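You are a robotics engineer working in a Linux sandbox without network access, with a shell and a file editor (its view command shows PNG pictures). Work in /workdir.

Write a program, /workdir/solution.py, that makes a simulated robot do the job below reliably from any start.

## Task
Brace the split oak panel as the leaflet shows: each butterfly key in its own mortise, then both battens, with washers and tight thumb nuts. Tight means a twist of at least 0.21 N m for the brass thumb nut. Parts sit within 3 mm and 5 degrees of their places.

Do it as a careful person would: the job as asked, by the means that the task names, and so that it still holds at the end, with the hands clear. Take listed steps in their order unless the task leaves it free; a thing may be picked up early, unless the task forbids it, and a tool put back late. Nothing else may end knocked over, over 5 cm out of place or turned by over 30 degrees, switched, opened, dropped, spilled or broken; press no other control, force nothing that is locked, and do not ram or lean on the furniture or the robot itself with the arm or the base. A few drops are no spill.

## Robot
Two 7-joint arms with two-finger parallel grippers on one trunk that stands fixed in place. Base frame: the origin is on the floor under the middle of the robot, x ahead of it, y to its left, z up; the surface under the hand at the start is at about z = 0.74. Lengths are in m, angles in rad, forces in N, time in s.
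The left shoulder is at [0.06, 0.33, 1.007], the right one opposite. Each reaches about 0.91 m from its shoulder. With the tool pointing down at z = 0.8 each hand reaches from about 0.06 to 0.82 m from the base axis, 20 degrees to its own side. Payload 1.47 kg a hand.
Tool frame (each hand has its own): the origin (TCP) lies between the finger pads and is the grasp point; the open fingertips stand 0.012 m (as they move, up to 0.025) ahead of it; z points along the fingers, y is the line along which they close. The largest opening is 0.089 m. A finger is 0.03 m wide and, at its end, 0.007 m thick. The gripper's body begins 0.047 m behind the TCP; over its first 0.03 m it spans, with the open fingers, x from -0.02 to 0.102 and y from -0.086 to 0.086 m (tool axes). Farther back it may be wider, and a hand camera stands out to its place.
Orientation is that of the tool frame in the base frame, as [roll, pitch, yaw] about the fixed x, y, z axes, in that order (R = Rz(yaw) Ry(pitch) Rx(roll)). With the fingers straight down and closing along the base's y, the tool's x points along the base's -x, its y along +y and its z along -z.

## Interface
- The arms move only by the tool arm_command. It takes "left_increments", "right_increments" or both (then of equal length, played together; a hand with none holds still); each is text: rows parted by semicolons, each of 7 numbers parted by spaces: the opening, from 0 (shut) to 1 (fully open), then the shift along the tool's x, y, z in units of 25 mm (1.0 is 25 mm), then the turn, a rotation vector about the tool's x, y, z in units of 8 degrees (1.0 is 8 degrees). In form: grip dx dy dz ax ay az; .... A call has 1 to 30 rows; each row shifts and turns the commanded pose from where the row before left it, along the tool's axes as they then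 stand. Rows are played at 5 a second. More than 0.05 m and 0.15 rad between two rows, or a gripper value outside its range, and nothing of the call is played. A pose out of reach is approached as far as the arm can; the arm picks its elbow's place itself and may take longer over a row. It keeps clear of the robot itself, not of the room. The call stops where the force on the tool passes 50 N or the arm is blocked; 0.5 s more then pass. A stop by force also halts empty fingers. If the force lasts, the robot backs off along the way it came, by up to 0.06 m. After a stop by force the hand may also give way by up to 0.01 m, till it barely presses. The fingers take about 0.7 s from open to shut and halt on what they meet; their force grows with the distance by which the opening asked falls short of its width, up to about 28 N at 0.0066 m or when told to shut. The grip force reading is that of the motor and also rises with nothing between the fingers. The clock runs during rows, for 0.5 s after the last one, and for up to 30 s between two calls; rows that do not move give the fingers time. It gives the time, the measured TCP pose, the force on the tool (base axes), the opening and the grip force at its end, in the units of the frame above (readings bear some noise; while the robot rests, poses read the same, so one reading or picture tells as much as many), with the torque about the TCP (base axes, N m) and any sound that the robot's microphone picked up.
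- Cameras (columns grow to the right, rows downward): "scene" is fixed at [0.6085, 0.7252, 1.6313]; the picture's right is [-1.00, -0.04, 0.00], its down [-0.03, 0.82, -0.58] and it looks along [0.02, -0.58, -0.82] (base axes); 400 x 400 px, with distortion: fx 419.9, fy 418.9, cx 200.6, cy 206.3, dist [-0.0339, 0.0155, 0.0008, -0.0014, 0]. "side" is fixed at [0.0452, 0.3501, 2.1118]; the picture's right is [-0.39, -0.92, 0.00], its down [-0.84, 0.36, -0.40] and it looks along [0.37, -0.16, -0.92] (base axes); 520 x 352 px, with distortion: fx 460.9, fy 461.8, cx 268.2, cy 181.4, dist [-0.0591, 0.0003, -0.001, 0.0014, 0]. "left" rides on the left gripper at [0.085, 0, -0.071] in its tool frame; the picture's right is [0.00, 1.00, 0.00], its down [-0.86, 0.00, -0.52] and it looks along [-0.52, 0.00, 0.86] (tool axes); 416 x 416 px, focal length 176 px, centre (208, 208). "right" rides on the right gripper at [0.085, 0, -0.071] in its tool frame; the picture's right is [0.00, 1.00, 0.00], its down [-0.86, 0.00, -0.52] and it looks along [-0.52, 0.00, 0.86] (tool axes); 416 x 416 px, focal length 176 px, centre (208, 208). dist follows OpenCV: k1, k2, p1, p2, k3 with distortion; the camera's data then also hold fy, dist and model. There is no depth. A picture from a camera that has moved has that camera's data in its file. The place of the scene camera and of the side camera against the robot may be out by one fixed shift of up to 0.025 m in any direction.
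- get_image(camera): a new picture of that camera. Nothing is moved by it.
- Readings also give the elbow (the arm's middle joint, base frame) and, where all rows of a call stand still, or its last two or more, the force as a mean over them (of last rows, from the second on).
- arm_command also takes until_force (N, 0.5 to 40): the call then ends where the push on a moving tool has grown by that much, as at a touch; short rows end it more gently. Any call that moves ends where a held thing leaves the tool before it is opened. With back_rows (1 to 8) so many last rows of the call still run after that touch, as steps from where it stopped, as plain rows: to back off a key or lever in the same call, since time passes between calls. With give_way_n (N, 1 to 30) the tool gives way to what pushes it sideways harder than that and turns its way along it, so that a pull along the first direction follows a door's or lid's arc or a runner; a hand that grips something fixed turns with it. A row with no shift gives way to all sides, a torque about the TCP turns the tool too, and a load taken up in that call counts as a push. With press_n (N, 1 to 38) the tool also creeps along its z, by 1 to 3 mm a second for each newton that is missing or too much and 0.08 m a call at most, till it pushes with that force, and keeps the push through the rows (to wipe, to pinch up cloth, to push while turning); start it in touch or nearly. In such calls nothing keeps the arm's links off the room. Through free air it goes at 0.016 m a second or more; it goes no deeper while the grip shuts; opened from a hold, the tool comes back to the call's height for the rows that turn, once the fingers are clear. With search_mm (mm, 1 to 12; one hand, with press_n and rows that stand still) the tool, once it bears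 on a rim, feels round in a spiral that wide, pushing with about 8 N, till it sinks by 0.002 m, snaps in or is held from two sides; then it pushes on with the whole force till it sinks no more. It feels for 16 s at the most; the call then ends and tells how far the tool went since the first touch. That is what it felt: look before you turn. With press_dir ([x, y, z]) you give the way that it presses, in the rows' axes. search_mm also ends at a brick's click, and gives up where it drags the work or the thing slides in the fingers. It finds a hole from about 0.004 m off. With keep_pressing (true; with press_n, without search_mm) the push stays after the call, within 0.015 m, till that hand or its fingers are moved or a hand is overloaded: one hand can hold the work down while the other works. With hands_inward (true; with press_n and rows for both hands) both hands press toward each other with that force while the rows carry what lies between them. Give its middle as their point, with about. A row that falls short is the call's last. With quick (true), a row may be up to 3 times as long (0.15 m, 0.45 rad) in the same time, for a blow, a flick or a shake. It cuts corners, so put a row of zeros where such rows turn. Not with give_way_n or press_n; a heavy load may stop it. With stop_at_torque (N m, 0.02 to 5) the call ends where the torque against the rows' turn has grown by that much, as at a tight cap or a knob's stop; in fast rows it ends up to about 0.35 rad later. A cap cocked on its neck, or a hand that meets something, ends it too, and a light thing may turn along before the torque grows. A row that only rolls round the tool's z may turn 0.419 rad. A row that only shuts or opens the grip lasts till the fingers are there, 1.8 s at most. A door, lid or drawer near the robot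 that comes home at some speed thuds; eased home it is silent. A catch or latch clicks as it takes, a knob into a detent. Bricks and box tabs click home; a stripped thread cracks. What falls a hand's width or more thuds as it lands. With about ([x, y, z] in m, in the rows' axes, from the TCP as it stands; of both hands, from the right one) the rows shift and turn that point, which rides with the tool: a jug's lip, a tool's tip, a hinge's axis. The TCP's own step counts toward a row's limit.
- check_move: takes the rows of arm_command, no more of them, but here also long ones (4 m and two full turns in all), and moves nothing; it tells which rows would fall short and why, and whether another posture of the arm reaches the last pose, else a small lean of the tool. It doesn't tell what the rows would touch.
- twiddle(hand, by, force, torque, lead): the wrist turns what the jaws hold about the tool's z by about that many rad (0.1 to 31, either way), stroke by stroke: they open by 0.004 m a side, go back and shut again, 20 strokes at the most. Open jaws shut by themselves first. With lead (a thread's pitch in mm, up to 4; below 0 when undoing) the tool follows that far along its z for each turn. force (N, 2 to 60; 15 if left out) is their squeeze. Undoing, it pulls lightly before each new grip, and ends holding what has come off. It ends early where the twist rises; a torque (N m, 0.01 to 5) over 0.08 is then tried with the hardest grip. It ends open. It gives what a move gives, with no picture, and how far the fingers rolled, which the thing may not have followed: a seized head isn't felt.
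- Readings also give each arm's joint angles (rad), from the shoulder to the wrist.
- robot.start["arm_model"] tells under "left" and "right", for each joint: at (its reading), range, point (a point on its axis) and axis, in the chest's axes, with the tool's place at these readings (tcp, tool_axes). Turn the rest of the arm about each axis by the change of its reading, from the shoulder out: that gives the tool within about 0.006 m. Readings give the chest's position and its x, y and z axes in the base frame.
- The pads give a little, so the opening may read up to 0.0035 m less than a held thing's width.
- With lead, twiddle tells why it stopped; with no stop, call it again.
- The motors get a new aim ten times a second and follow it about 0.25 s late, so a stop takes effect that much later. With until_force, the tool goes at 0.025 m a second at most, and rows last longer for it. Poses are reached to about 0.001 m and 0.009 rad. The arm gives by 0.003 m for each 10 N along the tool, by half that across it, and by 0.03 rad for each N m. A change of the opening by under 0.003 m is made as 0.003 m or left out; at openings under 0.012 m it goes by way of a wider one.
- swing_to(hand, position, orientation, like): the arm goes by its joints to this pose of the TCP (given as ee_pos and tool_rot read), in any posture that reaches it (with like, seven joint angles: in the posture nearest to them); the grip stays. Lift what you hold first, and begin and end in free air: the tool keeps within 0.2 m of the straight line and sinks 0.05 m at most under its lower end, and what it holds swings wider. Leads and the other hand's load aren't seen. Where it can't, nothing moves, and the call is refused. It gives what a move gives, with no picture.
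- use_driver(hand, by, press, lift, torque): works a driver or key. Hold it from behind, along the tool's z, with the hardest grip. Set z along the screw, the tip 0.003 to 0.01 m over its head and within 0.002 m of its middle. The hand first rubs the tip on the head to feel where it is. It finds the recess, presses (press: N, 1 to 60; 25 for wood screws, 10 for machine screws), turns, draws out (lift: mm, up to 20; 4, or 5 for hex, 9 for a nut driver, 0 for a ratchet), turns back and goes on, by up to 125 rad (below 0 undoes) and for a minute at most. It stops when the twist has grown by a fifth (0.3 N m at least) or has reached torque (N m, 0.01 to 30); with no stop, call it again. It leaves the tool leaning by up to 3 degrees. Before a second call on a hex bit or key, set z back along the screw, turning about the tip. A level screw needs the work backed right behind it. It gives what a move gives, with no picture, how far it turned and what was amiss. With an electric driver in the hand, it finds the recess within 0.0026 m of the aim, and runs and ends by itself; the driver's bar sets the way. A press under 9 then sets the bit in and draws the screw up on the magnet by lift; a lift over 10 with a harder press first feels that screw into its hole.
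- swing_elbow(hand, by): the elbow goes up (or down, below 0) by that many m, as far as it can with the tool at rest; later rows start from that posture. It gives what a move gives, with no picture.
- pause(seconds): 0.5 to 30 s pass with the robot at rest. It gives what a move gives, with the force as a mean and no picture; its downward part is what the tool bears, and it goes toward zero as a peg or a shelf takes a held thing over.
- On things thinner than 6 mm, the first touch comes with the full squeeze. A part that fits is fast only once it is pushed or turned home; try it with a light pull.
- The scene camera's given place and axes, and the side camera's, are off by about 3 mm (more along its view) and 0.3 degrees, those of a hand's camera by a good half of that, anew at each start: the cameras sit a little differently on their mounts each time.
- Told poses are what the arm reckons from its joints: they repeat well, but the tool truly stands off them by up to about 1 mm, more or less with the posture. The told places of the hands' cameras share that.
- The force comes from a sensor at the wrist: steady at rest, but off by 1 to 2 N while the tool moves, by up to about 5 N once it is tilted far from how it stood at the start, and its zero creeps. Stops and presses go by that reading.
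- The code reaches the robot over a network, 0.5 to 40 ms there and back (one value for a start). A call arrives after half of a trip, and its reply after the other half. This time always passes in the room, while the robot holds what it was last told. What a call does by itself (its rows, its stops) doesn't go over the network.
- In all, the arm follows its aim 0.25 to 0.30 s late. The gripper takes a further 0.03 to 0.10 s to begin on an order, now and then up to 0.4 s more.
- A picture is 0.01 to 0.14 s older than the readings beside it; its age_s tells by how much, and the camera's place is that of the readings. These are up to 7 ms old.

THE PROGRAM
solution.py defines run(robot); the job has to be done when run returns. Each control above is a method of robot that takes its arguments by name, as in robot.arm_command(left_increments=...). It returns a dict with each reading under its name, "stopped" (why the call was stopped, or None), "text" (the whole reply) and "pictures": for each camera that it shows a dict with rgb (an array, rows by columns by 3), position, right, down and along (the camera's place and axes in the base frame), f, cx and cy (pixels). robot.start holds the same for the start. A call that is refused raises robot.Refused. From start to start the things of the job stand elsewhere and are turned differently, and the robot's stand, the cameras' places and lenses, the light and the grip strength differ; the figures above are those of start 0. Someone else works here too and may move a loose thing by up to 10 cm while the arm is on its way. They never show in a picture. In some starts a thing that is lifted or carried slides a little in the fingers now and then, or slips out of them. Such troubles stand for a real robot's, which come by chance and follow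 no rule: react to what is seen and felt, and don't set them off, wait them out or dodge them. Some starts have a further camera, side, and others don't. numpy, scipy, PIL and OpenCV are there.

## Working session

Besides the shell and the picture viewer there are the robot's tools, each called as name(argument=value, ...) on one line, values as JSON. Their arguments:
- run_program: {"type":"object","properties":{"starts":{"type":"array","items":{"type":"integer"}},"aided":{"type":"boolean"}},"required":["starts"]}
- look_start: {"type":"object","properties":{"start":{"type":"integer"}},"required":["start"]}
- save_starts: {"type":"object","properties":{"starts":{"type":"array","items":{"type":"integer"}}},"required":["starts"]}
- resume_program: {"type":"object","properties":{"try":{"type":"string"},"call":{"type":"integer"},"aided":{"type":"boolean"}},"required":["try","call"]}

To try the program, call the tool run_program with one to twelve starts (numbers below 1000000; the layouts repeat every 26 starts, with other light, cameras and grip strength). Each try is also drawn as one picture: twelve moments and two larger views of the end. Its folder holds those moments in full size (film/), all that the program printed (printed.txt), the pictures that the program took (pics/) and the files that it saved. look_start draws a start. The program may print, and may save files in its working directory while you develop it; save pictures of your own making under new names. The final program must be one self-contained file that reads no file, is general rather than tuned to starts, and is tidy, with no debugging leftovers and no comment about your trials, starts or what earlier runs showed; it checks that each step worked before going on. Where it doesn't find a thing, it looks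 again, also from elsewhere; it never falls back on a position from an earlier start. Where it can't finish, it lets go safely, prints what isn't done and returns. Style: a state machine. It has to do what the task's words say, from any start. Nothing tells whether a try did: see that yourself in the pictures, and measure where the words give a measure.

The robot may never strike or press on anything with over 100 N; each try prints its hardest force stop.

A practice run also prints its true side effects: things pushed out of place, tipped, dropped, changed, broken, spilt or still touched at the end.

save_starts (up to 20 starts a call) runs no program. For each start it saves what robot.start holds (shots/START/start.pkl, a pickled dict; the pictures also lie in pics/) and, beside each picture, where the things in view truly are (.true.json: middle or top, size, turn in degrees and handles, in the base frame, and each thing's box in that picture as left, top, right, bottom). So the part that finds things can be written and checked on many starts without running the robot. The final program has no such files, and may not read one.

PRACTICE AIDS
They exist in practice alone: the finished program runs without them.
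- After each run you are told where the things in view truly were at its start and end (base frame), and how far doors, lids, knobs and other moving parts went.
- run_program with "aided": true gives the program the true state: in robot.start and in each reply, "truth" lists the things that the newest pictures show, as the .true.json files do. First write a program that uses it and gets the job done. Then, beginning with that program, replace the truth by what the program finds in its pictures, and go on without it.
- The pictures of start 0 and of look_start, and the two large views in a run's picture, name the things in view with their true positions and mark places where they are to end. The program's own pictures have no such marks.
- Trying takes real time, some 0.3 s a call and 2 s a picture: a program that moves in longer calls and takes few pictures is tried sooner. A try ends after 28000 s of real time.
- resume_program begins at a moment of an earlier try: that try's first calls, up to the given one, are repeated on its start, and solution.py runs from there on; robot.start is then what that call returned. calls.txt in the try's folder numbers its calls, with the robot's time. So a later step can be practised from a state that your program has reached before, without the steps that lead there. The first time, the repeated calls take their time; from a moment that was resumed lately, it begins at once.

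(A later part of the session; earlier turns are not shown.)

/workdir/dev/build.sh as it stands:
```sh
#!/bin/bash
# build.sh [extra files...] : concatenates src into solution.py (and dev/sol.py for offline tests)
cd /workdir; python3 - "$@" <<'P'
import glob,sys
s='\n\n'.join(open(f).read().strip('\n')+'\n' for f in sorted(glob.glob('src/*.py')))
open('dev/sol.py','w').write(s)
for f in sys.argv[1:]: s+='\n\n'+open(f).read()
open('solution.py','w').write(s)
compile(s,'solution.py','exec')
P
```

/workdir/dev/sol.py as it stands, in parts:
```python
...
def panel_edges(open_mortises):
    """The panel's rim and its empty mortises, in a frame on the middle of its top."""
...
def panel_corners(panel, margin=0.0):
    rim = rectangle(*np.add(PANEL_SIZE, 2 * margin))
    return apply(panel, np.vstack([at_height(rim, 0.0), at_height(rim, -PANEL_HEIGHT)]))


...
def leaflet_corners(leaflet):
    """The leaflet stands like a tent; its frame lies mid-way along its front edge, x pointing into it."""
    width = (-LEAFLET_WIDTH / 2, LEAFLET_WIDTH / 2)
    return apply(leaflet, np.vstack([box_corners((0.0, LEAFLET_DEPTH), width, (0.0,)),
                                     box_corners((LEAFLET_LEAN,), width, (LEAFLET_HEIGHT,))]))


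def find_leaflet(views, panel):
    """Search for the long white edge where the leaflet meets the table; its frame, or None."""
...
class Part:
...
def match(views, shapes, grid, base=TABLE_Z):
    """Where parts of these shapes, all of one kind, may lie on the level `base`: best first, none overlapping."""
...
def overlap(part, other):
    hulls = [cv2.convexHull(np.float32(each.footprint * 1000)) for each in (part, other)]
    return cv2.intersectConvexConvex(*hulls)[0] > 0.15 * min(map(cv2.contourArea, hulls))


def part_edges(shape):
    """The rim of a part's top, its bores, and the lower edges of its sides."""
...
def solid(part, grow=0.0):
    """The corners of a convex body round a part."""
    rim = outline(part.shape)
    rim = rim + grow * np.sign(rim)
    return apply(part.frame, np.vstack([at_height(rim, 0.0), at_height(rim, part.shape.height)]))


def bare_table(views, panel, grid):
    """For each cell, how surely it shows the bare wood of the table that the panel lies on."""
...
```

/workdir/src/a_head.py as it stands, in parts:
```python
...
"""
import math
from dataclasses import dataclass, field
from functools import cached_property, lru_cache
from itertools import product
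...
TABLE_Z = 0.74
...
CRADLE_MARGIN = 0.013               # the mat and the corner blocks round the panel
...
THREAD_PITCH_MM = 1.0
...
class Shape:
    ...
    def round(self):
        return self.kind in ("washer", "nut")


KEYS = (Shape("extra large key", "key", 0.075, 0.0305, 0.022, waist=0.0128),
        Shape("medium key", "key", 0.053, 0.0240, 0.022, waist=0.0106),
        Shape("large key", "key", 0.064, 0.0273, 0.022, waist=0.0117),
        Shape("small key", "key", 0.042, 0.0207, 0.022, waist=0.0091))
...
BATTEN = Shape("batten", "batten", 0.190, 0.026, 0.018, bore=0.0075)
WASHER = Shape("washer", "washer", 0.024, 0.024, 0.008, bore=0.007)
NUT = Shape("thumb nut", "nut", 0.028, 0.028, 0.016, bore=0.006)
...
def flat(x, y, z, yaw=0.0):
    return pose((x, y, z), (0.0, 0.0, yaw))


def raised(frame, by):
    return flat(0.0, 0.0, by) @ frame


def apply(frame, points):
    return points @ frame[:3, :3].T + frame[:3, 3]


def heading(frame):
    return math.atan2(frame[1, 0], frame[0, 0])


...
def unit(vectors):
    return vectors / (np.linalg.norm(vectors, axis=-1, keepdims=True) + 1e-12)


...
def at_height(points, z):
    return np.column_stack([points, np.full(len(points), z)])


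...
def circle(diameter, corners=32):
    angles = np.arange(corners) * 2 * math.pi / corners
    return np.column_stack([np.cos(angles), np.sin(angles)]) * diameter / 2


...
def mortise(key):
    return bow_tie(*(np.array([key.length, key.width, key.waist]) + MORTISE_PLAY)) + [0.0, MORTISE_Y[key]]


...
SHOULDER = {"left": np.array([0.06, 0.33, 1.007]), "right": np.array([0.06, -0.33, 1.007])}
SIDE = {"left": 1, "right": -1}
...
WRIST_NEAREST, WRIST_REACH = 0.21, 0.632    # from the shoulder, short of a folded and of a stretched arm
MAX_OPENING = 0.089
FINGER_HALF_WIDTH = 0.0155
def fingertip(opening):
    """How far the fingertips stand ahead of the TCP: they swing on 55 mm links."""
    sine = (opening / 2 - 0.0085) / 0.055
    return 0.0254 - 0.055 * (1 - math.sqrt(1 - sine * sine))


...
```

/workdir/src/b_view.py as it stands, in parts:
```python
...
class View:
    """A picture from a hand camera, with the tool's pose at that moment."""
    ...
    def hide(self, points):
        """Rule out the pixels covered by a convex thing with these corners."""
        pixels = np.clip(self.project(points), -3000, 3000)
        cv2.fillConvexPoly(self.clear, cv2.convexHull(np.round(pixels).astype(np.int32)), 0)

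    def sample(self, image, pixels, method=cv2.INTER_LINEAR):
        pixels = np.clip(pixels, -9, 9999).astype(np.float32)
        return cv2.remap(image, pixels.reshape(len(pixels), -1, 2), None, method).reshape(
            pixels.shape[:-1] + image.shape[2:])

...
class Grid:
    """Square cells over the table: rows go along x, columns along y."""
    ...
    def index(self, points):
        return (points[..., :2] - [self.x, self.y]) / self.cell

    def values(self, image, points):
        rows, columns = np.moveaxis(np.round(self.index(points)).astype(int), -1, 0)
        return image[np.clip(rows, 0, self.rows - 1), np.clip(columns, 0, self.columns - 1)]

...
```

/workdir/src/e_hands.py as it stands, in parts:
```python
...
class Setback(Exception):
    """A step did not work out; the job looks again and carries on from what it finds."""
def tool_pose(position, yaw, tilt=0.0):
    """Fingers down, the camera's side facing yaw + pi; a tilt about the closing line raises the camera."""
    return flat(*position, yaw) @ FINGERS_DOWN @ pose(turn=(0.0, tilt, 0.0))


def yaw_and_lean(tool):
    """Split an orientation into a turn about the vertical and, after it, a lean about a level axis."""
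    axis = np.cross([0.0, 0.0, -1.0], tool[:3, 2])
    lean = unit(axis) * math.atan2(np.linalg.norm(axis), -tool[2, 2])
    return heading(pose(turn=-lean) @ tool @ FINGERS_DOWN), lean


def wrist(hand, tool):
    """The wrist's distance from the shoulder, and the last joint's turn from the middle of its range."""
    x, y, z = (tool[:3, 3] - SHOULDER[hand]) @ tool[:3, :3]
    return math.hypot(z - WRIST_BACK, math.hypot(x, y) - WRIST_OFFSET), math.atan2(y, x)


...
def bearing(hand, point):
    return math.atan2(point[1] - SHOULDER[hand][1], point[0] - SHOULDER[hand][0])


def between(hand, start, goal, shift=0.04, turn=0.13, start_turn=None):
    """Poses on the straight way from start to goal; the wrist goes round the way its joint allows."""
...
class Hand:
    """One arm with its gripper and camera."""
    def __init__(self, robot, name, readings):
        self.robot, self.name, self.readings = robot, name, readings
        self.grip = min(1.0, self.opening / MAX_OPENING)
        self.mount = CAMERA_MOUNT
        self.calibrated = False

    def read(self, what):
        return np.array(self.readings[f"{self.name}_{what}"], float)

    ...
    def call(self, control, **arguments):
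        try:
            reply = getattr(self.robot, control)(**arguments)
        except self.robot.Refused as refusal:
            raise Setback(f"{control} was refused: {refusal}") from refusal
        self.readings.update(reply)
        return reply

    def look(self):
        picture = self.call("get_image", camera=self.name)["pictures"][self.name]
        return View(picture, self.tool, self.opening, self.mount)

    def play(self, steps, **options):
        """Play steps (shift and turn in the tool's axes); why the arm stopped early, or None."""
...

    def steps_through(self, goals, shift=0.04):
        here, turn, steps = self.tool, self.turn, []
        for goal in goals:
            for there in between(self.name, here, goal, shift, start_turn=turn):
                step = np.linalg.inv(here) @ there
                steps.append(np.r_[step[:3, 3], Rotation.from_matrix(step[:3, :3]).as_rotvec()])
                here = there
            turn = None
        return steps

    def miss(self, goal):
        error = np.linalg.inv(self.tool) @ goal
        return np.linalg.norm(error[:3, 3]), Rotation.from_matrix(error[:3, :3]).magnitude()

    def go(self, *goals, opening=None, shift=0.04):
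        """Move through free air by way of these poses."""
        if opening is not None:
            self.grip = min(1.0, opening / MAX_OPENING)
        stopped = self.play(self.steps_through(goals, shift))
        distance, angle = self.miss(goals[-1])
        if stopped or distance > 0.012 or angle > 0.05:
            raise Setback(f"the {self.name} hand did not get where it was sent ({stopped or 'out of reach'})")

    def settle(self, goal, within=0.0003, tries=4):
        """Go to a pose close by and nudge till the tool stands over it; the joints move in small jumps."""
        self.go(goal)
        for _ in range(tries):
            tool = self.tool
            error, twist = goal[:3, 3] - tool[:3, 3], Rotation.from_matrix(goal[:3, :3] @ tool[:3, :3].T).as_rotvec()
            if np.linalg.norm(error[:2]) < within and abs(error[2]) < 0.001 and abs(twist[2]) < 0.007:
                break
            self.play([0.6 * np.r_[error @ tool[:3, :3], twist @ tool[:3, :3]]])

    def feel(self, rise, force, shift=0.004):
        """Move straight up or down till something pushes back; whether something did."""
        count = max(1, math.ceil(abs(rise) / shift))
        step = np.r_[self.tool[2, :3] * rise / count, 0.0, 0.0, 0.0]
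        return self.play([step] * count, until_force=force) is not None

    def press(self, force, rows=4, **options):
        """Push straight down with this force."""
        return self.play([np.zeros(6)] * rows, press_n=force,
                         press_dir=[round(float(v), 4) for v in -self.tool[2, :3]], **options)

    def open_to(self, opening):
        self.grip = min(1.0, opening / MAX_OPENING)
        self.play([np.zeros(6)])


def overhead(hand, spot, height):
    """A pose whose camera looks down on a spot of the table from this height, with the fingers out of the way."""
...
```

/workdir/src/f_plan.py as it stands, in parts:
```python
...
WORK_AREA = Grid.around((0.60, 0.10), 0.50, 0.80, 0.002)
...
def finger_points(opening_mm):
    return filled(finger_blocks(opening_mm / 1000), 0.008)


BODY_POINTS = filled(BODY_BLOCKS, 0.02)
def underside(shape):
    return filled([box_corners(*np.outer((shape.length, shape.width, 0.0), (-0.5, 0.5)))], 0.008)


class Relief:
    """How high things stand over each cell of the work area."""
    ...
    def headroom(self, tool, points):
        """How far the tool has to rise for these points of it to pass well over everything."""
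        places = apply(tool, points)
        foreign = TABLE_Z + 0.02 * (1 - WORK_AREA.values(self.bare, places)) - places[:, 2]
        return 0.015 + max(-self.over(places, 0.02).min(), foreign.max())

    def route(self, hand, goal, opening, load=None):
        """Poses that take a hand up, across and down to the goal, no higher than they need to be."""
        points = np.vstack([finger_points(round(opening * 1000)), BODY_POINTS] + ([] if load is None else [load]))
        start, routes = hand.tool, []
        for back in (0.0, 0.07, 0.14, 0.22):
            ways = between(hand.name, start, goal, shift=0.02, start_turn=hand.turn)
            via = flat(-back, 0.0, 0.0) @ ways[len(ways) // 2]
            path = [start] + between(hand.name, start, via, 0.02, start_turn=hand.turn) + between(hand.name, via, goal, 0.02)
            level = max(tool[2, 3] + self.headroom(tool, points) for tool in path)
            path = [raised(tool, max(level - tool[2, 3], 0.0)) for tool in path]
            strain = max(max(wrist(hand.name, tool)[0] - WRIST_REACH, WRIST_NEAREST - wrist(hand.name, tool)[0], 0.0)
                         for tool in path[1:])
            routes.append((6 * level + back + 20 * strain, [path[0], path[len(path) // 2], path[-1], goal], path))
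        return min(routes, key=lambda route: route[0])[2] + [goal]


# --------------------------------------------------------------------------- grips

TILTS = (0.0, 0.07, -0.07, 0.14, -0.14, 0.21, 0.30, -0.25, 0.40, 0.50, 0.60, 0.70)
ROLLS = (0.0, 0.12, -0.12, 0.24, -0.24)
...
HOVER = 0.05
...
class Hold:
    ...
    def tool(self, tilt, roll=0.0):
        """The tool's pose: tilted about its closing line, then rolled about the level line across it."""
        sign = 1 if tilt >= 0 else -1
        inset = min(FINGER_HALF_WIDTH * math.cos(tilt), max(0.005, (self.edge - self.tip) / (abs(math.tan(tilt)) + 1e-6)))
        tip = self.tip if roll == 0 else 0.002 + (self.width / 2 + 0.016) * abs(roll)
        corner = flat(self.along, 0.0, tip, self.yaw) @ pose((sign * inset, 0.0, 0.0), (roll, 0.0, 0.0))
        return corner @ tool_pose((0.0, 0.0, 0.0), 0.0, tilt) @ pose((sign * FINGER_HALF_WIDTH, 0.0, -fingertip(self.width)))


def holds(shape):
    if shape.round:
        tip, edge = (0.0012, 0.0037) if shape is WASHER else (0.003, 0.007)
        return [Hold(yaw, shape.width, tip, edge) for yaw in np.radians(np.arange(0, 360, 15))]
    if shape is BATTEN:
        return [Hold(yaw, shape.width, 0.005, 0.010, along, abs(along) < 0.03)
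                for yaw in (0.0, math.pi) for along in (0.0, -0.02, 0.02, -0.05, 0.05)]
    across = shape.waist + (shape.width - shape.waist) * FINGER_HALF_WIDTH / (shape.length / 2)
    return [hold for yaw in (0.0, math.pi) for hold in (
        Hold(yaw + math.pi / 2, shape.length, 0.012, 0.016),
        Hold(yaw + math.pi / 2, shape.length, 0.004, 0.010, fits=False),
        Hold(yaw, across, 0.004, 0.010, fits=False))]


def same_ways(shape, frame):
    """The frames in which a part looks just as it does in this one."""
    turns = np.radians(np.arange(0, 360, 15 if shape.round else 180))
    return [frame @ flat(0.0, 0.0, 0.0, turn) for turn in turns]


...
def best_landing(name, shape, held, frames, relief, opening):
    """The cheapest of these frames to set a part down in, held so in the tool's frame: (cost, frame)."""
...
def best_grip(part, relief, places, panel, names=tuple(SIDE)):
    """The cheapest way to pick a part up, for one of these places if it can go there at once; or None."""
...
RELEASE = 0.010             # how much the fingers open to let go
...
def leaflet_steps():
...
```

```bash
cd /workdir && python3 - <<'E'
s=open('src/a_head.py').read()
s=s.replace("import math\nfrom dataclasses import dataclass, field\n","import copy\nimport math\nfrom dataclasses import dataclass\nfrom enum import Enum, auto\n")
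open('src/a_head.py','w').write(s)
s=open('src/b_view.py').read()
s=s.replace('''    def sample(self''','''    def without(self, bodies):
        """The same view with these convex things ruled out."""
        other = copy.copy(self)
        other.clear = self.clear.copy()
        other.__dict__.pop("ground", None)
        for corners in bodies:
            other.hide(corners)
        return other

    def sample(self''')
open('src/b_view.py','w').write(s)

s=open('src/e_hands.py').read()
a=s.index('    def go(self'); b=s.index('    def settle')
s=s[:a]+'''    def go(self, *goals, opening=None):
        """Move through free air by way of these poses."""
        if opening is not None:
            self.grip = min(1.0, opening / MAX_OPENING)
        stopped = self.play(self.steps_through(goals))
        if not stopped and 0.005 < self.miss(goals[-1])[0] < 0.05:
            stopped = self.play(self.steps_through(goals[-1:]))
        distance, angle = self.miss(goals[-1])
        if stopped or distance > 0.008 or angle > 0.05:
            raise Setback(f"the {self.name} hand did not get where it was sent ({stopped or 'out of reach'})")

'''+s[b:]
s=s.replace("def steps_through(self, goals, shift=0.04):","def steps_through(self, goals):").replace("between(self.name, here, goal, shift, start_turn=turn)","between(self.name, here, goal, start_turn=turn)")
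s=s.replace('''        self.calibrated = False
''','''        self.held = None            # the part between the fingers, with its frame in the tool's
''')
s=s.replace('''        return self.play([step] * count, until_force=force) is not None
''','''        touched = self.play([step] * count, until_force=force) is not None
        self.check_hold()
        return touched

    def check_hold(self):
        if self.held and abs(self.opening - self.held_width) > 0.003:
            raise Setback(f"the {self.held.shape.name} slipped from the {self.name} hand")
''')
s=s.replace("        self.held = None   ","        self.held_width = 0.0\n        self.held = None   ")
open('src/e_hands.py','w').write(s)

s=open('src/f_plan.py').read()
s=s.replace("0.60, 0.70)","0.60, 0.70, 0.80, 0.90)")
s=s.replace("inset = min(FINGER_HALF_WIDTH * math.cos(tilt), max(0.005, (self.edge - self.tip) / (abs(math.tan(tilt)) + 1e-6)))",
"slope = abs(math.tan(tilt)) + 1e-6\n        inset = min(FINGER_HALF_WIDTH * math.cos(tilt), (self.edge - self.tip) * (1 / slope - slope) / 2)")
s=s.replace("(0.0012, 0.0037) if shape is WASHER else (0.003, 0.007)","(0.0012, 0.006) if shape is WASHER else (0.003, 0.013)")
s=s.replace("0.005, 0.010, along","0.005, 0.016, along").replace("0.012, 0.016)","0.012, 0.020)").replace("0.004, 0.010, fits","0.004, 0.018, fits")
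a=s.index('    def route('); b=s.index('# --------------------------------------------------------------------------- grips')
s=s[:a]+'''    def route(self, hand, goal, opening):
        """Poses that take a hand up, across and down to the goal, no higher than they need to be."""
        points = [finger_points(round(width * 1000)) for width in (hand.opening, opening)] + [BODY_POINTS]
        if hand.held:
            points.append(apply(hand.held.frame, underside(hand.held.shape)))
        points, start, routes = np.vstack(points), hand.tool, []
        stride = 0.025 if hand.held else 0.04
        straight = between(hand.name, start, goal, 0.01, start_turn=hand.turn)
        for back in (0.0, 0.07, 0.14, 0.22):
            via = flat(-back, 0.0, 0.0) @ straight[len(straight) // 2]
            path = [start, *between(hand.name, start, via, stride, start_turn=hand.turn),
                    *between(hand.name, via, goal, stride)]
            level = max(tool[2, 3] + self.headroom(tool, points) for tool in path)
            path = [raised(tool, max(level - tool[2, 3], 0.0)) for tool in path]
            distances = [wrist(hand.name, tool)[0] for tool in path]
            strain = max(max(distances) - WRIST_REACH, WRIST_NEAREST - min(distances), 0.0)
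            routes.append((6 * level + back + 20 * strain, path))
        return min(routes, key=lambda route: route[0])[1] + [goal]

    def free_spots(self, radius):
        """Places on the bare table with this much room round them."""
        free = (self.bare > 0.5) & (self.heights < TABLE_Z + 0.001)
        room = cv2.distanceTransform(free.astype(np.uint8), cv2.DIST_L2, 5) * WORK_AREA.cell
        return WORK_AREA.points(TABLE_Z)[::10, ::10][room[::10, ::10] > radius]


'''+s[b:]
open('src/f_plan.py','w').write(s)
E
cat > src/g_job.py <<'E'
# --------------------------------------------------------------------------- the job

class State(Enum):
    LOCATE = auto()
    CALIBRATE = auto()
    SURVEY = auto()
    CHOOSE = auto()
    PICK = auto()
    SET_DOWN = auto()
    FIT = auto()
    TIGHTEN = auto()
    CHECK = auto()
    RECOVER = auto()
    FINISH = auto()
    DONE = auto()


FAMILIES = ((KEYS, 0.002), ((BATTEN,), 0.003), ((WASHER,), 0.002), ((NUT,), 0.002))     # with the cell to search by
LIKELY = 0.45               # the least score of a part that counts as found
SURVEY_SPOTS = {"left": ((0.15, -0.08), (0.15, 0.10), (0.22, 0.29), (0.04, 0.30), (-0.18, 0.28), (-0.19, 0.0)),
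                "right": ((0.21, -0.28), (0.03, -0.29), (-0.18, -0.24))}     # from the panel's middle
MAX_SETBACKS = 25


class Job:
    def __init__(self, robot):
        self.robot = robot
        readings = dict(robot.start)
        self.hands = {name: Hand(robot, name, readings) for name in SIDE}
        self.hand = None            # the hand at work; the other waits at its side
        self.panel = self.leaflet = None
        self.bare = np.zeros((WORK_AREA.rows, WORK_AREA.columns), np.float32)
        self.loose = []
        self.steps = leaflet_steps()
        self.part = self.place = self.grip = None
        self.setbacks = self.surveys = 0

    def run(self):
        state = State.LOCATE
        while state is not State.DONE:
            try:
                state = getattr(self, state.name.lower())()
            except Setback as setback:
                print(f"{state.name.lower()}: {setback}")
                self.setbacks += 1
                state = (State.DONE if state is State.FINISH else
                         State.FINISH if self.setbacks > MAX_SETBACKS else State.RECOVER)

    # ----------------------------------------------------------------------- what is known

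    @property
    def places(self):
        return [place for step in self.steps for place in step]

    @property
    def fitted(self):
        return [Part(place.shape, self.panel @ place.seat) for place in self.places if place.done]

    @property
    def open_mortises(self):
        return [place.shape for place in self.steps[0] if not place.done]

    @property
    def next_places(self):
        """The open places of the leaflet's first unfinished step."""
        for step in self.steps:
            if not all(place.done for place in step):
                return [place for place in step if not place.done]
        return []

    def missing(self, shape):
        return (sum(place.shape is shape and not place.done for place in self.places)
                - sum(part.shape is shape for part in self.loose))

    def relief(self, but=None):
        parts = [part for part in self.loose if part is not but] + self.fitted
        return Relief(self.panel, self.leaflet, parts, self.bare)

    def table_only(self, view):
        bodies = [panel_corners(self.panel), panel_corners(self.panel, CRADLE_MARGIN)[4:]]
        bodies += [solid(part) for part in self.fitted]
        return view.without(bodies + ([] if self.leaflet is None else [leaflet_corners(self.leaflet)]))

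    # ----------------------------------------------------------------------- moving about

    def travel(self, goal, opening=None):
        width = self.hand.opening if opening is None else opening
        self.hand.go(*self.relief().route(self.hand, goal, width), opening=opening)
        self.hand.check_hold()

    def park(self):
        name = self.hand.name
        self.travel(tool_pose(SHOULDER[name] + [0.30, SIDE[name] * 0.21, 0.04], math.pi), MAX_OPENING)

    def use(self, name):
        """Send the other hand to its side and work with this one."""
        if self.hand is not self.hands[name]:
            self.hand = self.hand or self.hands["left" if name == "right" else "right"]
            self.park()
            self.hand = self.hands[name]

    def look_down(self, spot, height):
        self.travel(overhead(self.hand.name, spot, height), MAX_OPENING)
        return self.hand.look()

    # ----------------------------------------------------------------------- getting one's bearings

    def locate(self):
        views = [View(self.robot.start["pictures"][name], hand.tool, hand.opening) for name, hand in self.hands.items()]
        self.panel = next((panel for panel in map(find_panel, views) if panel is not None), None)
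        if self.panel is None:
            return State.FINISH
        self.leaflet = find_leaflet(views, self.panel)
        return State.CALIBRATE

    def calibrate(self):
        for name in ("right", "left"):
            self.use(name)
            away = self.panel[:2, 3] - SHOULDER[name][:2]
            spot = SHOULDER[name][:2] + unit(away) * min(np.linalg.norm(away), 0.62)
            views = []
            for turn in (-1.3, 0.0, 1.3):
                self.travel(tool_pose((*spot, self.panel[2, 3] + 0.15), bearing(name, spot) + math.pi + turn), MAX_OPENING)
                views.append(self.hand.look())
            views.append(self.look_down(spot, 0.25))
            result = calibrate(views, self.panel, self.open_mortises)
            if result is None:
                raise Setback(f"the {name} camera's pictures of the panel do not agree")
            self.hand.mount, self.panel = result
        return State.SURVEY

    def survey(self):
        views = []
        aside = 0.04 * min(self.surveys, 1) * np.array([-abs(math.cos(self.surveys)), math.sin(2.0 * self.surveys)])
        for name in sorted(SIDE, key=lambda name: name != self.hand.name):
            self.use(name)
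            views += [self.look_down(self.panel[:2, 3] + spot + aside, 0.26) for spot in SURVEY_SPOTS[name]]
        self.surveys += 1
        leaflet = find_leaflet(views, self.panel)
        self.leaflet = self.leaflet if leaflet is None else leaflet
        views = [self.table_only(view) for view in views]
        self.bare = bare_table(views, self.panel, WORK_AREA)
        self.loose = []
        self.take_stock(views, self.panel[:2, 3] + [0.03, 0.0], 0.39, 0.48)
        return State.CHOOSE

    def take_stock(self, views, centre, half_x, half_y):
        """Add the parts that these views show to the loose ones, as far as any are missing."""
        found = [part for shapes, cell in FAMILIES if any(self.missing(shape) > 0 for shape in shapes)
                 for part in match(views, shapes, Grid.around(centre, half_x, half_y, cell))]
        taken = list(self.loose)
        for part in sorted(found, key=lambda part: -part.score):
            if part.score < LIKELY or any(overlap(part, other) for other in taken):
                continue
            taken.append(part)
            around = at_height(circle(0.06) + part.position, TABLE_Z)
            ours = not part.shape.round or np.mean(WORK_AREA.values(self.bare, around)) > 0.25
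            if ours and self.missing(part.shape) > 0:
                self.loose.append(part)

    # ----------------------------------------------------------------------- fetching a part

    def plan_grip(self, part, names=tuple(SIDE)):
        places = [place for place in self.next_places if place.shape is part.shape]
        return best_grip(part, self.relief(but=part), places, self.panel, names)

    def choose(self):
        if not self.next_places:
            return State.FINISH
        wanted = {place.shape for place in self.next_places}
        options = [(self.plan_grip(part), part) for part in self.loose if part.shape in wanted]
        options = [(grip, part) for grip, part in options if grip]
        if not options:
            raise Setback("no part for the next step is to be seen within reach")
        self.grip, self.part = min(options, key=lambda option: option[0].cost + 0.3 * (option[0].hand != self.hand.name))
        return State.PICK

    def sighting(self, view, part):
        """The part as this view shows it near where it was last seen, or None."""
        half = part.shape.length / 2 + 0.025
        grid = Grid.around(part.position, half, half, 0.002 if part.shape is BATTEN else 0.001)
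        found = match([self.table_only(view)], (part.shape,), grid)
        return next((other for other in found if np.linalg.norm(other.position - part.position) < 0.015), None)

    def pick(self):
        self.use(self.grip.hand)
        hand, part = self.hand, self.part
        seen = self.sighting(self.look_down(part.position, 0.19), part)
        if seen is None or seen.score < LIKELY:
            print(f"the {part.shape.name} is no longer where it was; looking round for it")
            self.loose.remove(part)
            views = [self.look_down(part.position + [back, 0.0], 0.28) for back in (-0.09, 0.0)]
            self.take_stock([self.table_only(view) for view in views], part.position, 0.22, 0.22)
            return State.SURVEY if self.missing(part.shape) > 0 else State.CHOOSE
        part.frame = seen.frame
        grip = self.grip = self.plan_grip(part, (hand.name,))
        if grip is None:
            raise Setback(f"there is no room to grip the {part.shape.name}")
        tool = part.frame @ grip.hold.tool(grip.tilt, grip.roll)
        self.travel(raised(tool, HOVER), grip.opening)
        self.sighting(hand.look(), part)
        hand.settle(raised(tool, part.shape.height), within=0.0006, tries=2)
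        if hand.feel(tool[2, 3] - hand.tool[2, 3], 4.0):
            if hand.tool[2, 3] > tool[2, 3] + 0.003:
                raise Setback(f"the fingers met something on their way down round the {part.shape.name}")
            hand.go(raised(hand.tool, 0.001))
        hand.open_to(0.0)
        self.loose.remove(part)
        if abs(hand.opening - grip.hold.width) > 0.004:
            raise Setback(f"the fingers closed to {hand.opening * 1000:.0f} mm, which is not the {part.shape.name}")
        held = np.linalg.inv(grip.hold.tool(grip.tilt))
        if grip.roll == 0:
            held[[0, 2], 3] = (np.linalg.inv(hand.tool) @ part.frame)[[0, 2], 3]
        hand.held, hand.held_width = Part(part.shape, held), hand.opening
        hand.feel(0.012, 12.0)
        self.place = grip.place
        return State.FIT if grip.place else State.SET_DOWN

    def set_down(self):
        """Put the part that is held on the bare table, where it can be picked up with an upright tool."""
        hand, held, relief = self.hand, self.hand.held, self.relief()
        spots = relief.free_spots(held.shape.length / 2 + (0.01 if held.shape is BATTEN else 0.035))
        spots = [spot for spot in spots if 0.3 < np.linalg.norm(spot[:2] - SHOULDER["left"][:2]) < 0.66]
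        spots.sort(key=lambda spot: np.linalg.norm(spot - hand.tool[:3, 3]) + np.linalg.norm(spot - self.panel[:3, 3]))
        options = []
        for spot in spots:
            frames = [flat(*spot, yaw) for yaw in np.radians(np.arange(0, 360, 30))]
            cost, frame = best_landing(hand.name, held.shape, held.frame, frames, relief, hand.held_width + 2 * RELEASE)
            if frame is not None:
                onward = self.plan_grip(Part(held.shape, frame))
                options.append((cost + (onward.cost if onward else 9.0) + 0.02 * len(options), frame))
                if len(options) >= 8:
                    break
        if not options:
            raise Setback(f"there is no free spot for the {held.shape.name}")
        frame = min(options, key=lambda option: option[0])[1]
        self.travel(raised(frame @ np.linalg.inv(held.frame), 0.018))
        hand.feel(-0.026, 3.0)
        self.loose.append(Part(held.shape, frame))
        self.let_go()
        return State.CHOOSE

    def let_go(self):
        hand = self.hand
        hand.held = None
        hand.open_to(hand.opening + RELEASE)
        hand.go(raised(hand.tool, 0.035))

    # ----------------------------------------------------------------------- fitting it

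    def measure_hold(self, views, spread):
        """Fit the held part's frame to its edges in the pictures."""
        held = self.hand.held
        if held.shape.kind == "key":
            dark = [apply(self.panel, at_height(mortise(key), 0.0)) for key in self.open_mortises]
            views = [view.without(dark + [solid(part) for part in self.fitted]) for view in views]
        fit = fit_pose(views, part_edges(held.shape), held.frame, spread, (5, 3, 2), in_hand=True)
        if fit.match < 0.5:
            raise Setback(f"the {held.shape.name} has shifted in the fingers")
        held.frame = fit.frame

    def measure_panel(self, views):
        """The panel's frame as the arm reckons it in this posture."""
        held = self.hand.held
        views = [view.without([solid(part, 0.002) for part in self.fitted + [Part(held.shape, view.tool @ held.frame)]])
                 for view in views]
        fit = fit_pose(views, panel_edges(self.open_mortises), self.panel,
                       (0.002, 0.002, 0.001, 0.002, 0.002, 0.01), (5, 3, 2), faint=0.6)
        if fit.match < 0.6:
            raise Setback("the panel is not where it was")
        self.panel = flat(*fit.frame[:3, 3], heading(fit.frame))

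    def fit(self):
        hand, place, held = self.hand, self.place, self.hand.held
        _, frame = best_landing(hand.name, place.shape, held.frame, same_ways(place.shape, self.panel @ place.seat),
                                self.relief(), hand.held_width + RELEASE)
        if frame is None:
            return State.SET_DOWN
        seat = np.linalg.inv(self.panel) @ frame

        def over_seat(height):
            return raised(self.panel @ seat @ np.linalg.inv(held.frame), height)

        def height():
            return hand.tool[2, 3] - over_seat(0.0)[2, 3]

        self.travel(over_seat(place.entry + 0.035))
        views = [hand.look()]
        hand.go(over_seat(place.entry + 0.012))
        views.append(hand.look())
        self.measure_hold(views, (0.002, 0.002, 0.0005, 0.01, 0.01, 0.01))
        self.measure_panel(views)
        hand.settle(over_seat(place.entry + 0.003))
        hand.feel(place.slide - place.entry - 0.006, 4.0, shift=0.003)
        if height() > place.entry - 0.002:
            hand.press(10.0, search_mm=3)
        if height() > place.slide + 0.001 or place.shape is not NUT:
            hand.press(10.0)
        hand.check_hold()
        if height() > place.slide + 0.002:
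            raise Setback(f"the {place.name} stops {(height() - place.slide) * 1000:.0f} mm short")
        if place.shape is NUT:
            return State.TIGHTEN
        self.let_go()
        return State.CHECK

    def tighten(self):
        hand, place = self.hand, self.place
        hand.held = None
        hand.open_to(NUT.width + RELEASE)
        x, y, z = (self.panel @ place.seat)[:3, 3]
        upright = tool_pose((x, y, z + place.slide + 0.003 + fingertip(NUT.width)), yaw_and_lean(hand.tool)[0])
        hand.settle(upright)
        hand.open_to(0.0)
        hand.play([np.array([0, 0, 0, 0, 0, 0.14])] * 10, press_n=6)
        hand.open_to(NUT.width + RELEASE)
        for _ in range(6):
            tool = hand.tool
            hand.settle(tool_pose((x, y, tool[2, 3]), yaw_and_lean(tool)[0]), within=0.0005, tries=2)
            reply = hand.call("twiddle", hand=hand.name, by=4 * math.pi, force=20, torque=0.28, lead=THREAD_PITCH_MM)
            hand.grip = hand.opening / MAX_OPENING
            if reply["stopped"]:
                break
        self.let_go()
        return State.CHECK

    def check(self):
        place = self.place
        views = [self.hand.look(), self.look_down((self.panel @ place.seat)[:2, 3], 0.20)]
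        fit = fit_pose(views, part_edges(place.shape), self.panel @ place.seat, (0.003,) * 3 + (0.05,) * 3, (5, 3, 2))
        place.done = True
        return State.CHOOSE

    # ----------------------------------------------------------------------- setbacks and the end

    def recover(self):
        hand = self.hand
        if hand.held and abs(hand.opening - hand.held_width) < 0.003:
            hand.feel(0.045, 20.0)
            return State.SET_DOWN
        self.let_go()
        return State.SURVEY

    def finish(self):
        for place in self.places:
            if not place.done:
                print(f"not done: the {place.name}")
        if self.hand:
            if self.hand.held:
                self.let_go()
            self.park()
        return State.DONE


def run(robot):
    Job(robot).run()
E
cat > dev/log.py <<'E'
import pickle as _pickle, sys as _sys, re as _re
np.set_printoptions(precision=1,suppress=True,linewidth=200)
_count=[0]; _L=open('log.txt','w'); _T=[0.0]; _TRUTH={}; _N=[0]
def _log(*a): _L.write('%6.1f #%d '%(_T[0],_N[0])+' '.join(str(x) for x in a)+'\n'); _L.flush()
_print=print
def print(*a): _print('%.0f'%_T[0],*a); _log('PRINT',*a)
def _six(A,B):
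    d=np.linalg.inv(A)@B; return np.r_[d[:3,3],Rotation.from_matrix(d[:3,:3]).as_rotvec()]*1000
_look=Hand.look
def _logged_look(self):
    v=_look(self)
    f=_sys._getframe(1); tag=f.f_code.co_name
    if tag=='look_down': tag=f.f_back.f_code.co_name.strip('<>')+'D'
    J=_JOB[0]
    _pickle.dump(dict(png=cv2.imencode('.png',v.rgb.astype(np.uint8))[1],f=v.focal,cx=208.,cy=208.,tool=v.tool,opening=v.opening,mount=v.mount,hand=self.name,t=self.readings['t'],truth=self.readings.get('truth'),
        panel=J and J.panel,leaflet=J and J.leaflet,held=self.held and (self.held.shape.name,self.held.frame),place=J and J.place and J.place.name,done=J and [p.name for p in J.places if p.done],part=J and J.part and (J.part.shape.name,J.part.frame)),open('v_%03d_%s_%s.pkl'%(_count[0],self.name[0],tag),'wb'))
    _log('  look',_count[0],tag); v.number=_count[0]; _count[0]+=1
    return v
Hand.look=_logged_look
_call=Hand.call
def _logged_call(self,control,**k):
    r=_call(self,control,**k); _N[0]+=1; _T[0]=self.readings['t']
    if control!='get_image':
        opt={a:b for a,b in k.items() if 'increments' not in a and a not in('press_dir','hand')}
        short=_re.findall(r'fell short[^\n]*|[^\n]*(?:first touch|sound|rolled|search)[^\n]*',r['text'])
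        if opt or r['stopped'] or short or _sys._getframe(2).f_code.co_name=='open_to':
            _log('   ',self.name[0],control[:7],opt,'pos',self.tool[:3,3]*1000,'w %.1f'%(self.opening*1000),'F',self.read('ft_force'),'Tz %.3f'%self.read('wrist_torque')[2],'j7 %.2f'%self.turn,'STOP '+r['stopped'][:70] if r['stopped'] else '',[s[:160] for s in short] or '')
    return r
Hand.call=_logged_call
_fit_pose=fit_pose
def fit_pose(views,edges,frame,*a,**k):
    r=_fit_pose(views,edges,frame,*a,**k); _log('  fit',_sys._getframe(1).f_code.co_name,_six(frame,r.frame),'match %.2f seen %.2f'%(r.match,r.seen)); return r
_JOB=[None]
def _wrap(name):
    f=getattr(Job,name)
    def g(self,*a,**k):
        _JOB[0]=self
        _log(name.upper(),self.hand and self.hand.name,self.place.name if name in('fit','tighten','check') else '')
        r=f(self,*a,**k)
        if name=='survey': _log('  loose',[(p.shape.name[:7],*np.round(p.position,3).tolist(),round(float(p.score),2)) for p in self.loose])
        if name=='calibrate': _log('  panel',self.panel[:3,3]*1000)
        if name in('pick',) and self.grip: G=self.grip; _log('  grip',self.part.shape.name,self.part.position*1000,G.hand,'tilt',G.tilt,'roll',G.roll,'w %.0f'%(G.hold.width*1000),'cost %.2f'%G.cost,G.place and G.place.name)
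        return r
    setattr(Job,name,g)
for _s in State:
    if _s is not State.DONE: _wrap(_s.name.lower())
_sighting=Job.sighting
def _logged_sighting(self,view,part):
    r=_sighting(self,view,part); _log('  sight',part.shape.name,r and ('%.2f'%r.score,(r.position-part.position)*1000)); return r
Job.sighting=_logged_sighting
_settle=Hand.settle
def _logged_settle(self,goal,**k):
    _settle(self,goal,**k); _log('  settled',(self.tool[:3,3]-goal[:3,3])*1000,_six(goal,self.tool)[3:],'goal',goal[:3,3]*1000)
Hand.settle=_logged_settle
E
dev/build.sh dev/log.py; git add -A >/dev/null; git commit -qm "first whole job" ; echo ok
```

```text
okbash: git: command not found
bash: git: command not found
```

run_program(starts=[1], aided=true)

```text
start 1: the program ran to its end; ended at 1204 s after 822 calls; force stops 0; side effects: none; picture: runs/012_start1/film.png
truly, at the start (base frame, m): small butterfly key middle [0.384, -0.067, 0.751], turned 62.0 degrees; large butterfly key middle [0.427, 0.324, 0.751], turned -101.0 degrees; medium butterfly key middle [0.597, 0.37, 0.751], turned -133.0 degrees; extra large butterfly key middle [0.719, -0.054, 0.751], turned 84.0 degrees; pale batten middle [0.589, 0.298, 0.749], turned -81.0 degrees; pale batten middle [0.581, -0.167, 0.749], turned 107.0 degrees; thick white washer middle [0.72, 0.071, 0.744], turned -73.0 degrees; thick white washer middle [0.705, 0.391, 0.744], turned 178.0 degrees; thick white washer middle [0.71, 0.028, 0.744], turned -4.0 degrees; thick white washer middle [0.704, -0.241, 0.744], turned 100.0 degrees; brass thumb nut middle [0.419, 0.43, 0.748], turned -98.0 degrees; brass thumb nut middle [0.726, 0.318, 0.748], turned 92.0 degrees; brass thumb nut middle [0.777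, -0.193, 0.748], turned 111.0 degrees; brass thumb nut middle [0.399, -0.201, 0.748], turned 109.0 degrees; gilt capital middle [0.444, -0.338, 0.748], turned -90.0 degrees; gilt capital middle [0.504, -0.338, 0.748], turned -90.0 degrees
truly, at the end (base frame, m): small butterfly key middle [0.564, 0.214, 0.772], turned 90.0 degrees; large butterfly key middle [0.564, 0.104, 0.772], turned 90.0 degrees; medium butterfly key middle [0.564, 0.046, 0.772], turned 90.0 degrees; extra large butterfly key middle [0.564, -0.062, 0.772], turned 90.0 degrees; pale batten middle [0.565, 0.162, 0.779], turned -90.0 degrees; pale batten middle [0.563, -0.009, 0.779], turned 90.0 degrees; thick white washer middle [0.632, -0.01, 0.792], turned -28.0 degrees; thick white washer middle [0.633, 0.161, 0.792], turned 102.0 degrees; thick white washer middle [0.497, 0.161, 0.792], turned 71.0 degrees; thick white washer middle [0.67, -0.107, 0.758], turned 89.0 degrees; brass thumb nut middle [0.419, 0.43, 0.748], turned -98.0 degrees; brass thumb nut middle [0.726, 0.318, 0.748], turned 92.0 degrees; brass thumb nut middle [0.777, -0.193, 0.748], turned 111.0 degrees; brass thumb nut middle [0.399, -0.201, 0.748], turned 109.0 degrees; red column middle [0.414, -0.46, 0.79], turned -90.0 degrees; blue column middle [0.469, -0.46, 0.79], turned -90.0 degrees
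112 fit: the small key stops 8 mm short
134 fit: the left hand did not get where it was sent (stopped in row 6 (left hand): the held thing left the tool; the commanded pose is now the measured one)
256 fit: the medium key has shifted in the fingers
280 fit: the medium key has shifted in the fingers
454 fit: the right hand did not get where it was sent (stopped in row 11 (right hand): the held thing left the tool; the commanded pose is now the measured one)
562 pick: there is no room to grip the washer
589 choose: no part for the next step is to be seen within reach
619 choose: no part for the next step is to be seen within reach
650 choose: no part for the next step is to be seen within reach
680 choose: no part for the next step is to be seen within reach
711 choose: no part for the next step is to be seen within reach
743 choose: no part for the next step is to be seen within reach
784 pick: there is no room to grip the washer
810 choose: no part for the next step is to be seen within reach
847 pick: there is no room to grip the washer
873 choose: no part for the next step is to be seen within reach
905 choose: no part for the next step is to be seen within reach
946 pick: there is no room to grip the washer
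972 choose: no part for the next step is to be seen within reach
1004 choose: no part for the next step is to be seen within reach
1036 choose: no part for the next step is to be seen within reach
1066 choose: no part for the next step is to be seen within reach
1097 choose: no part for the next step is to be seen within reach
1129 choose: no part for the next step is to be seen within reach
1161 choose: no part for the next step is to be seen within reach
1199 pick: there is no room to grip the washer
1199 not done: the washer on the near stud of the first batten
1199 not done: the thumb nut on the far stud of the first batten
1199 not done: the thumb nut on the near stud of the first batten
1199 not done: the thumb nut on the far stud of the second batten
1199 not done: the thumb nut on the near stud of the second batten
```

```bash
cd /workdir && ls && ls runs runs/012_start1 | head -120 && wc -l src/*.py
```

```text
dev
pics
runs
shots
solution.py
src
start0
v
runs:
003_start0
004_start0
005_start0
006_start0
007_start0
008_start0
009_start0
009_start1
009_start2
009_start3
009_start4
009_start5
009_start6
009_start7
009_start8
010_start10
010_start11
010_start12
010_start13
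010_start14
010_start15
010_start16
010_start9
011_start17
011_start18
011_start19
011_start20
011_start21
011_start22
011_start23
011_start24
011_start25
012_start1

runs/012_start1:
calls.txt
film
film.png
log.txt
pics
printed.txt
solution.py
v_000_r_calibrate.pkl
v_001_r_calibrate.pkl
v_002_r_calibrate.pkl
v_003_r_calibrateD.pkl
v_004_l_calibrate.pkl
v_005_l_calibrate.pkl
v_006_l_calibrate.pkl
v_007_l_calibrateD.pkl
v_008_l_surveyD.pkl
v_009_l_surveyD.pkl
v_010_l_surveyD.pkl
v_011_l_surveyD.pkl
v_012_l_surveyD.pkl
v_013_l_surveyD.pkl
v_014_r_surveyD.pkl
v_015_r_surveyD.pkl
v_016_r_surveyD.pkl
v_017_l_pickD.pkl
v_018_l_pick.pkl
v_019_l_fit.pkl
v_020_l_fit.pkl
v_021_l_pickD.pkl
v_022_l_pick.pkl
v_023_l_surveyD.pkl
v_024_l_surveyD.pkl
v_025_l_surveyD.pkl
v_026_l_surveyD.pkl
v_027_l_surveyD.pkl
v_028_l_surveyD.pkl
v_029_r_surveyD.pkl
v_030_r_surveyD.pkl
v_031_r_surveyD.pkl
v_032_l_pickD.pkl
v_033_l_pick.pkl
v_034_l_fit.pkl
v_035_l_fit.pkl
v_036_l_check.pkl
v_037_l_checkD.pkl
v_038_l_pickD.pkl
v_039_l_pick.pkl
v_040_l_fit.pkl
v_041_l_fit.pkl
v_042_l_check.pkl
v_043_l_checkD.pkl
v_044_l_pickD.pkl
v_045_l_pick.pkl
v_046_l_fit.pkl
v_047_l_fit.pkl
v_048_l_pickD.pkl
v_049_l_pick.pkl
v_050_l_fit.pkl
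v_051_l_fit.pkl
v_052_l_pickD.pkl
v_053_l_pick.pkl
v_054_l_fit.pkl
v_055_l_fit.pkl
v_056_l_check.pkl
v_057_l_checkD.pkl
v_058_r_pickD.pkl
v_059_r_pick.pkl
v_060_l_pickD.pkl
v_061_l_pick.pkl
v_062_l_fit.pkl
v_063_l_fit.pkl
v_064_l_check.pkl
v_065_l_checkD.pkl
v_066_l_pickD.pkl
v_067_l_pick.pkl
v_068_l_fit.pkl
v_069_l_fit.pkl
v_070_l_check.pkl
v_071_l_checkD.pkl
v_072_r_pickD.pkl
v_073_r_pick.pkl
v_074_r_fit.pkl
v_075_r_fit.pkl
v_076_r_check.pkl
  181 src/a_head.py
  202 src/b_view.py
  102 src/c_panel.py
  118 src/d_parts.py
  166 src/e_hands.py
  242 src/f_plan.py
  356 src/g_job.py
 1367 total
```

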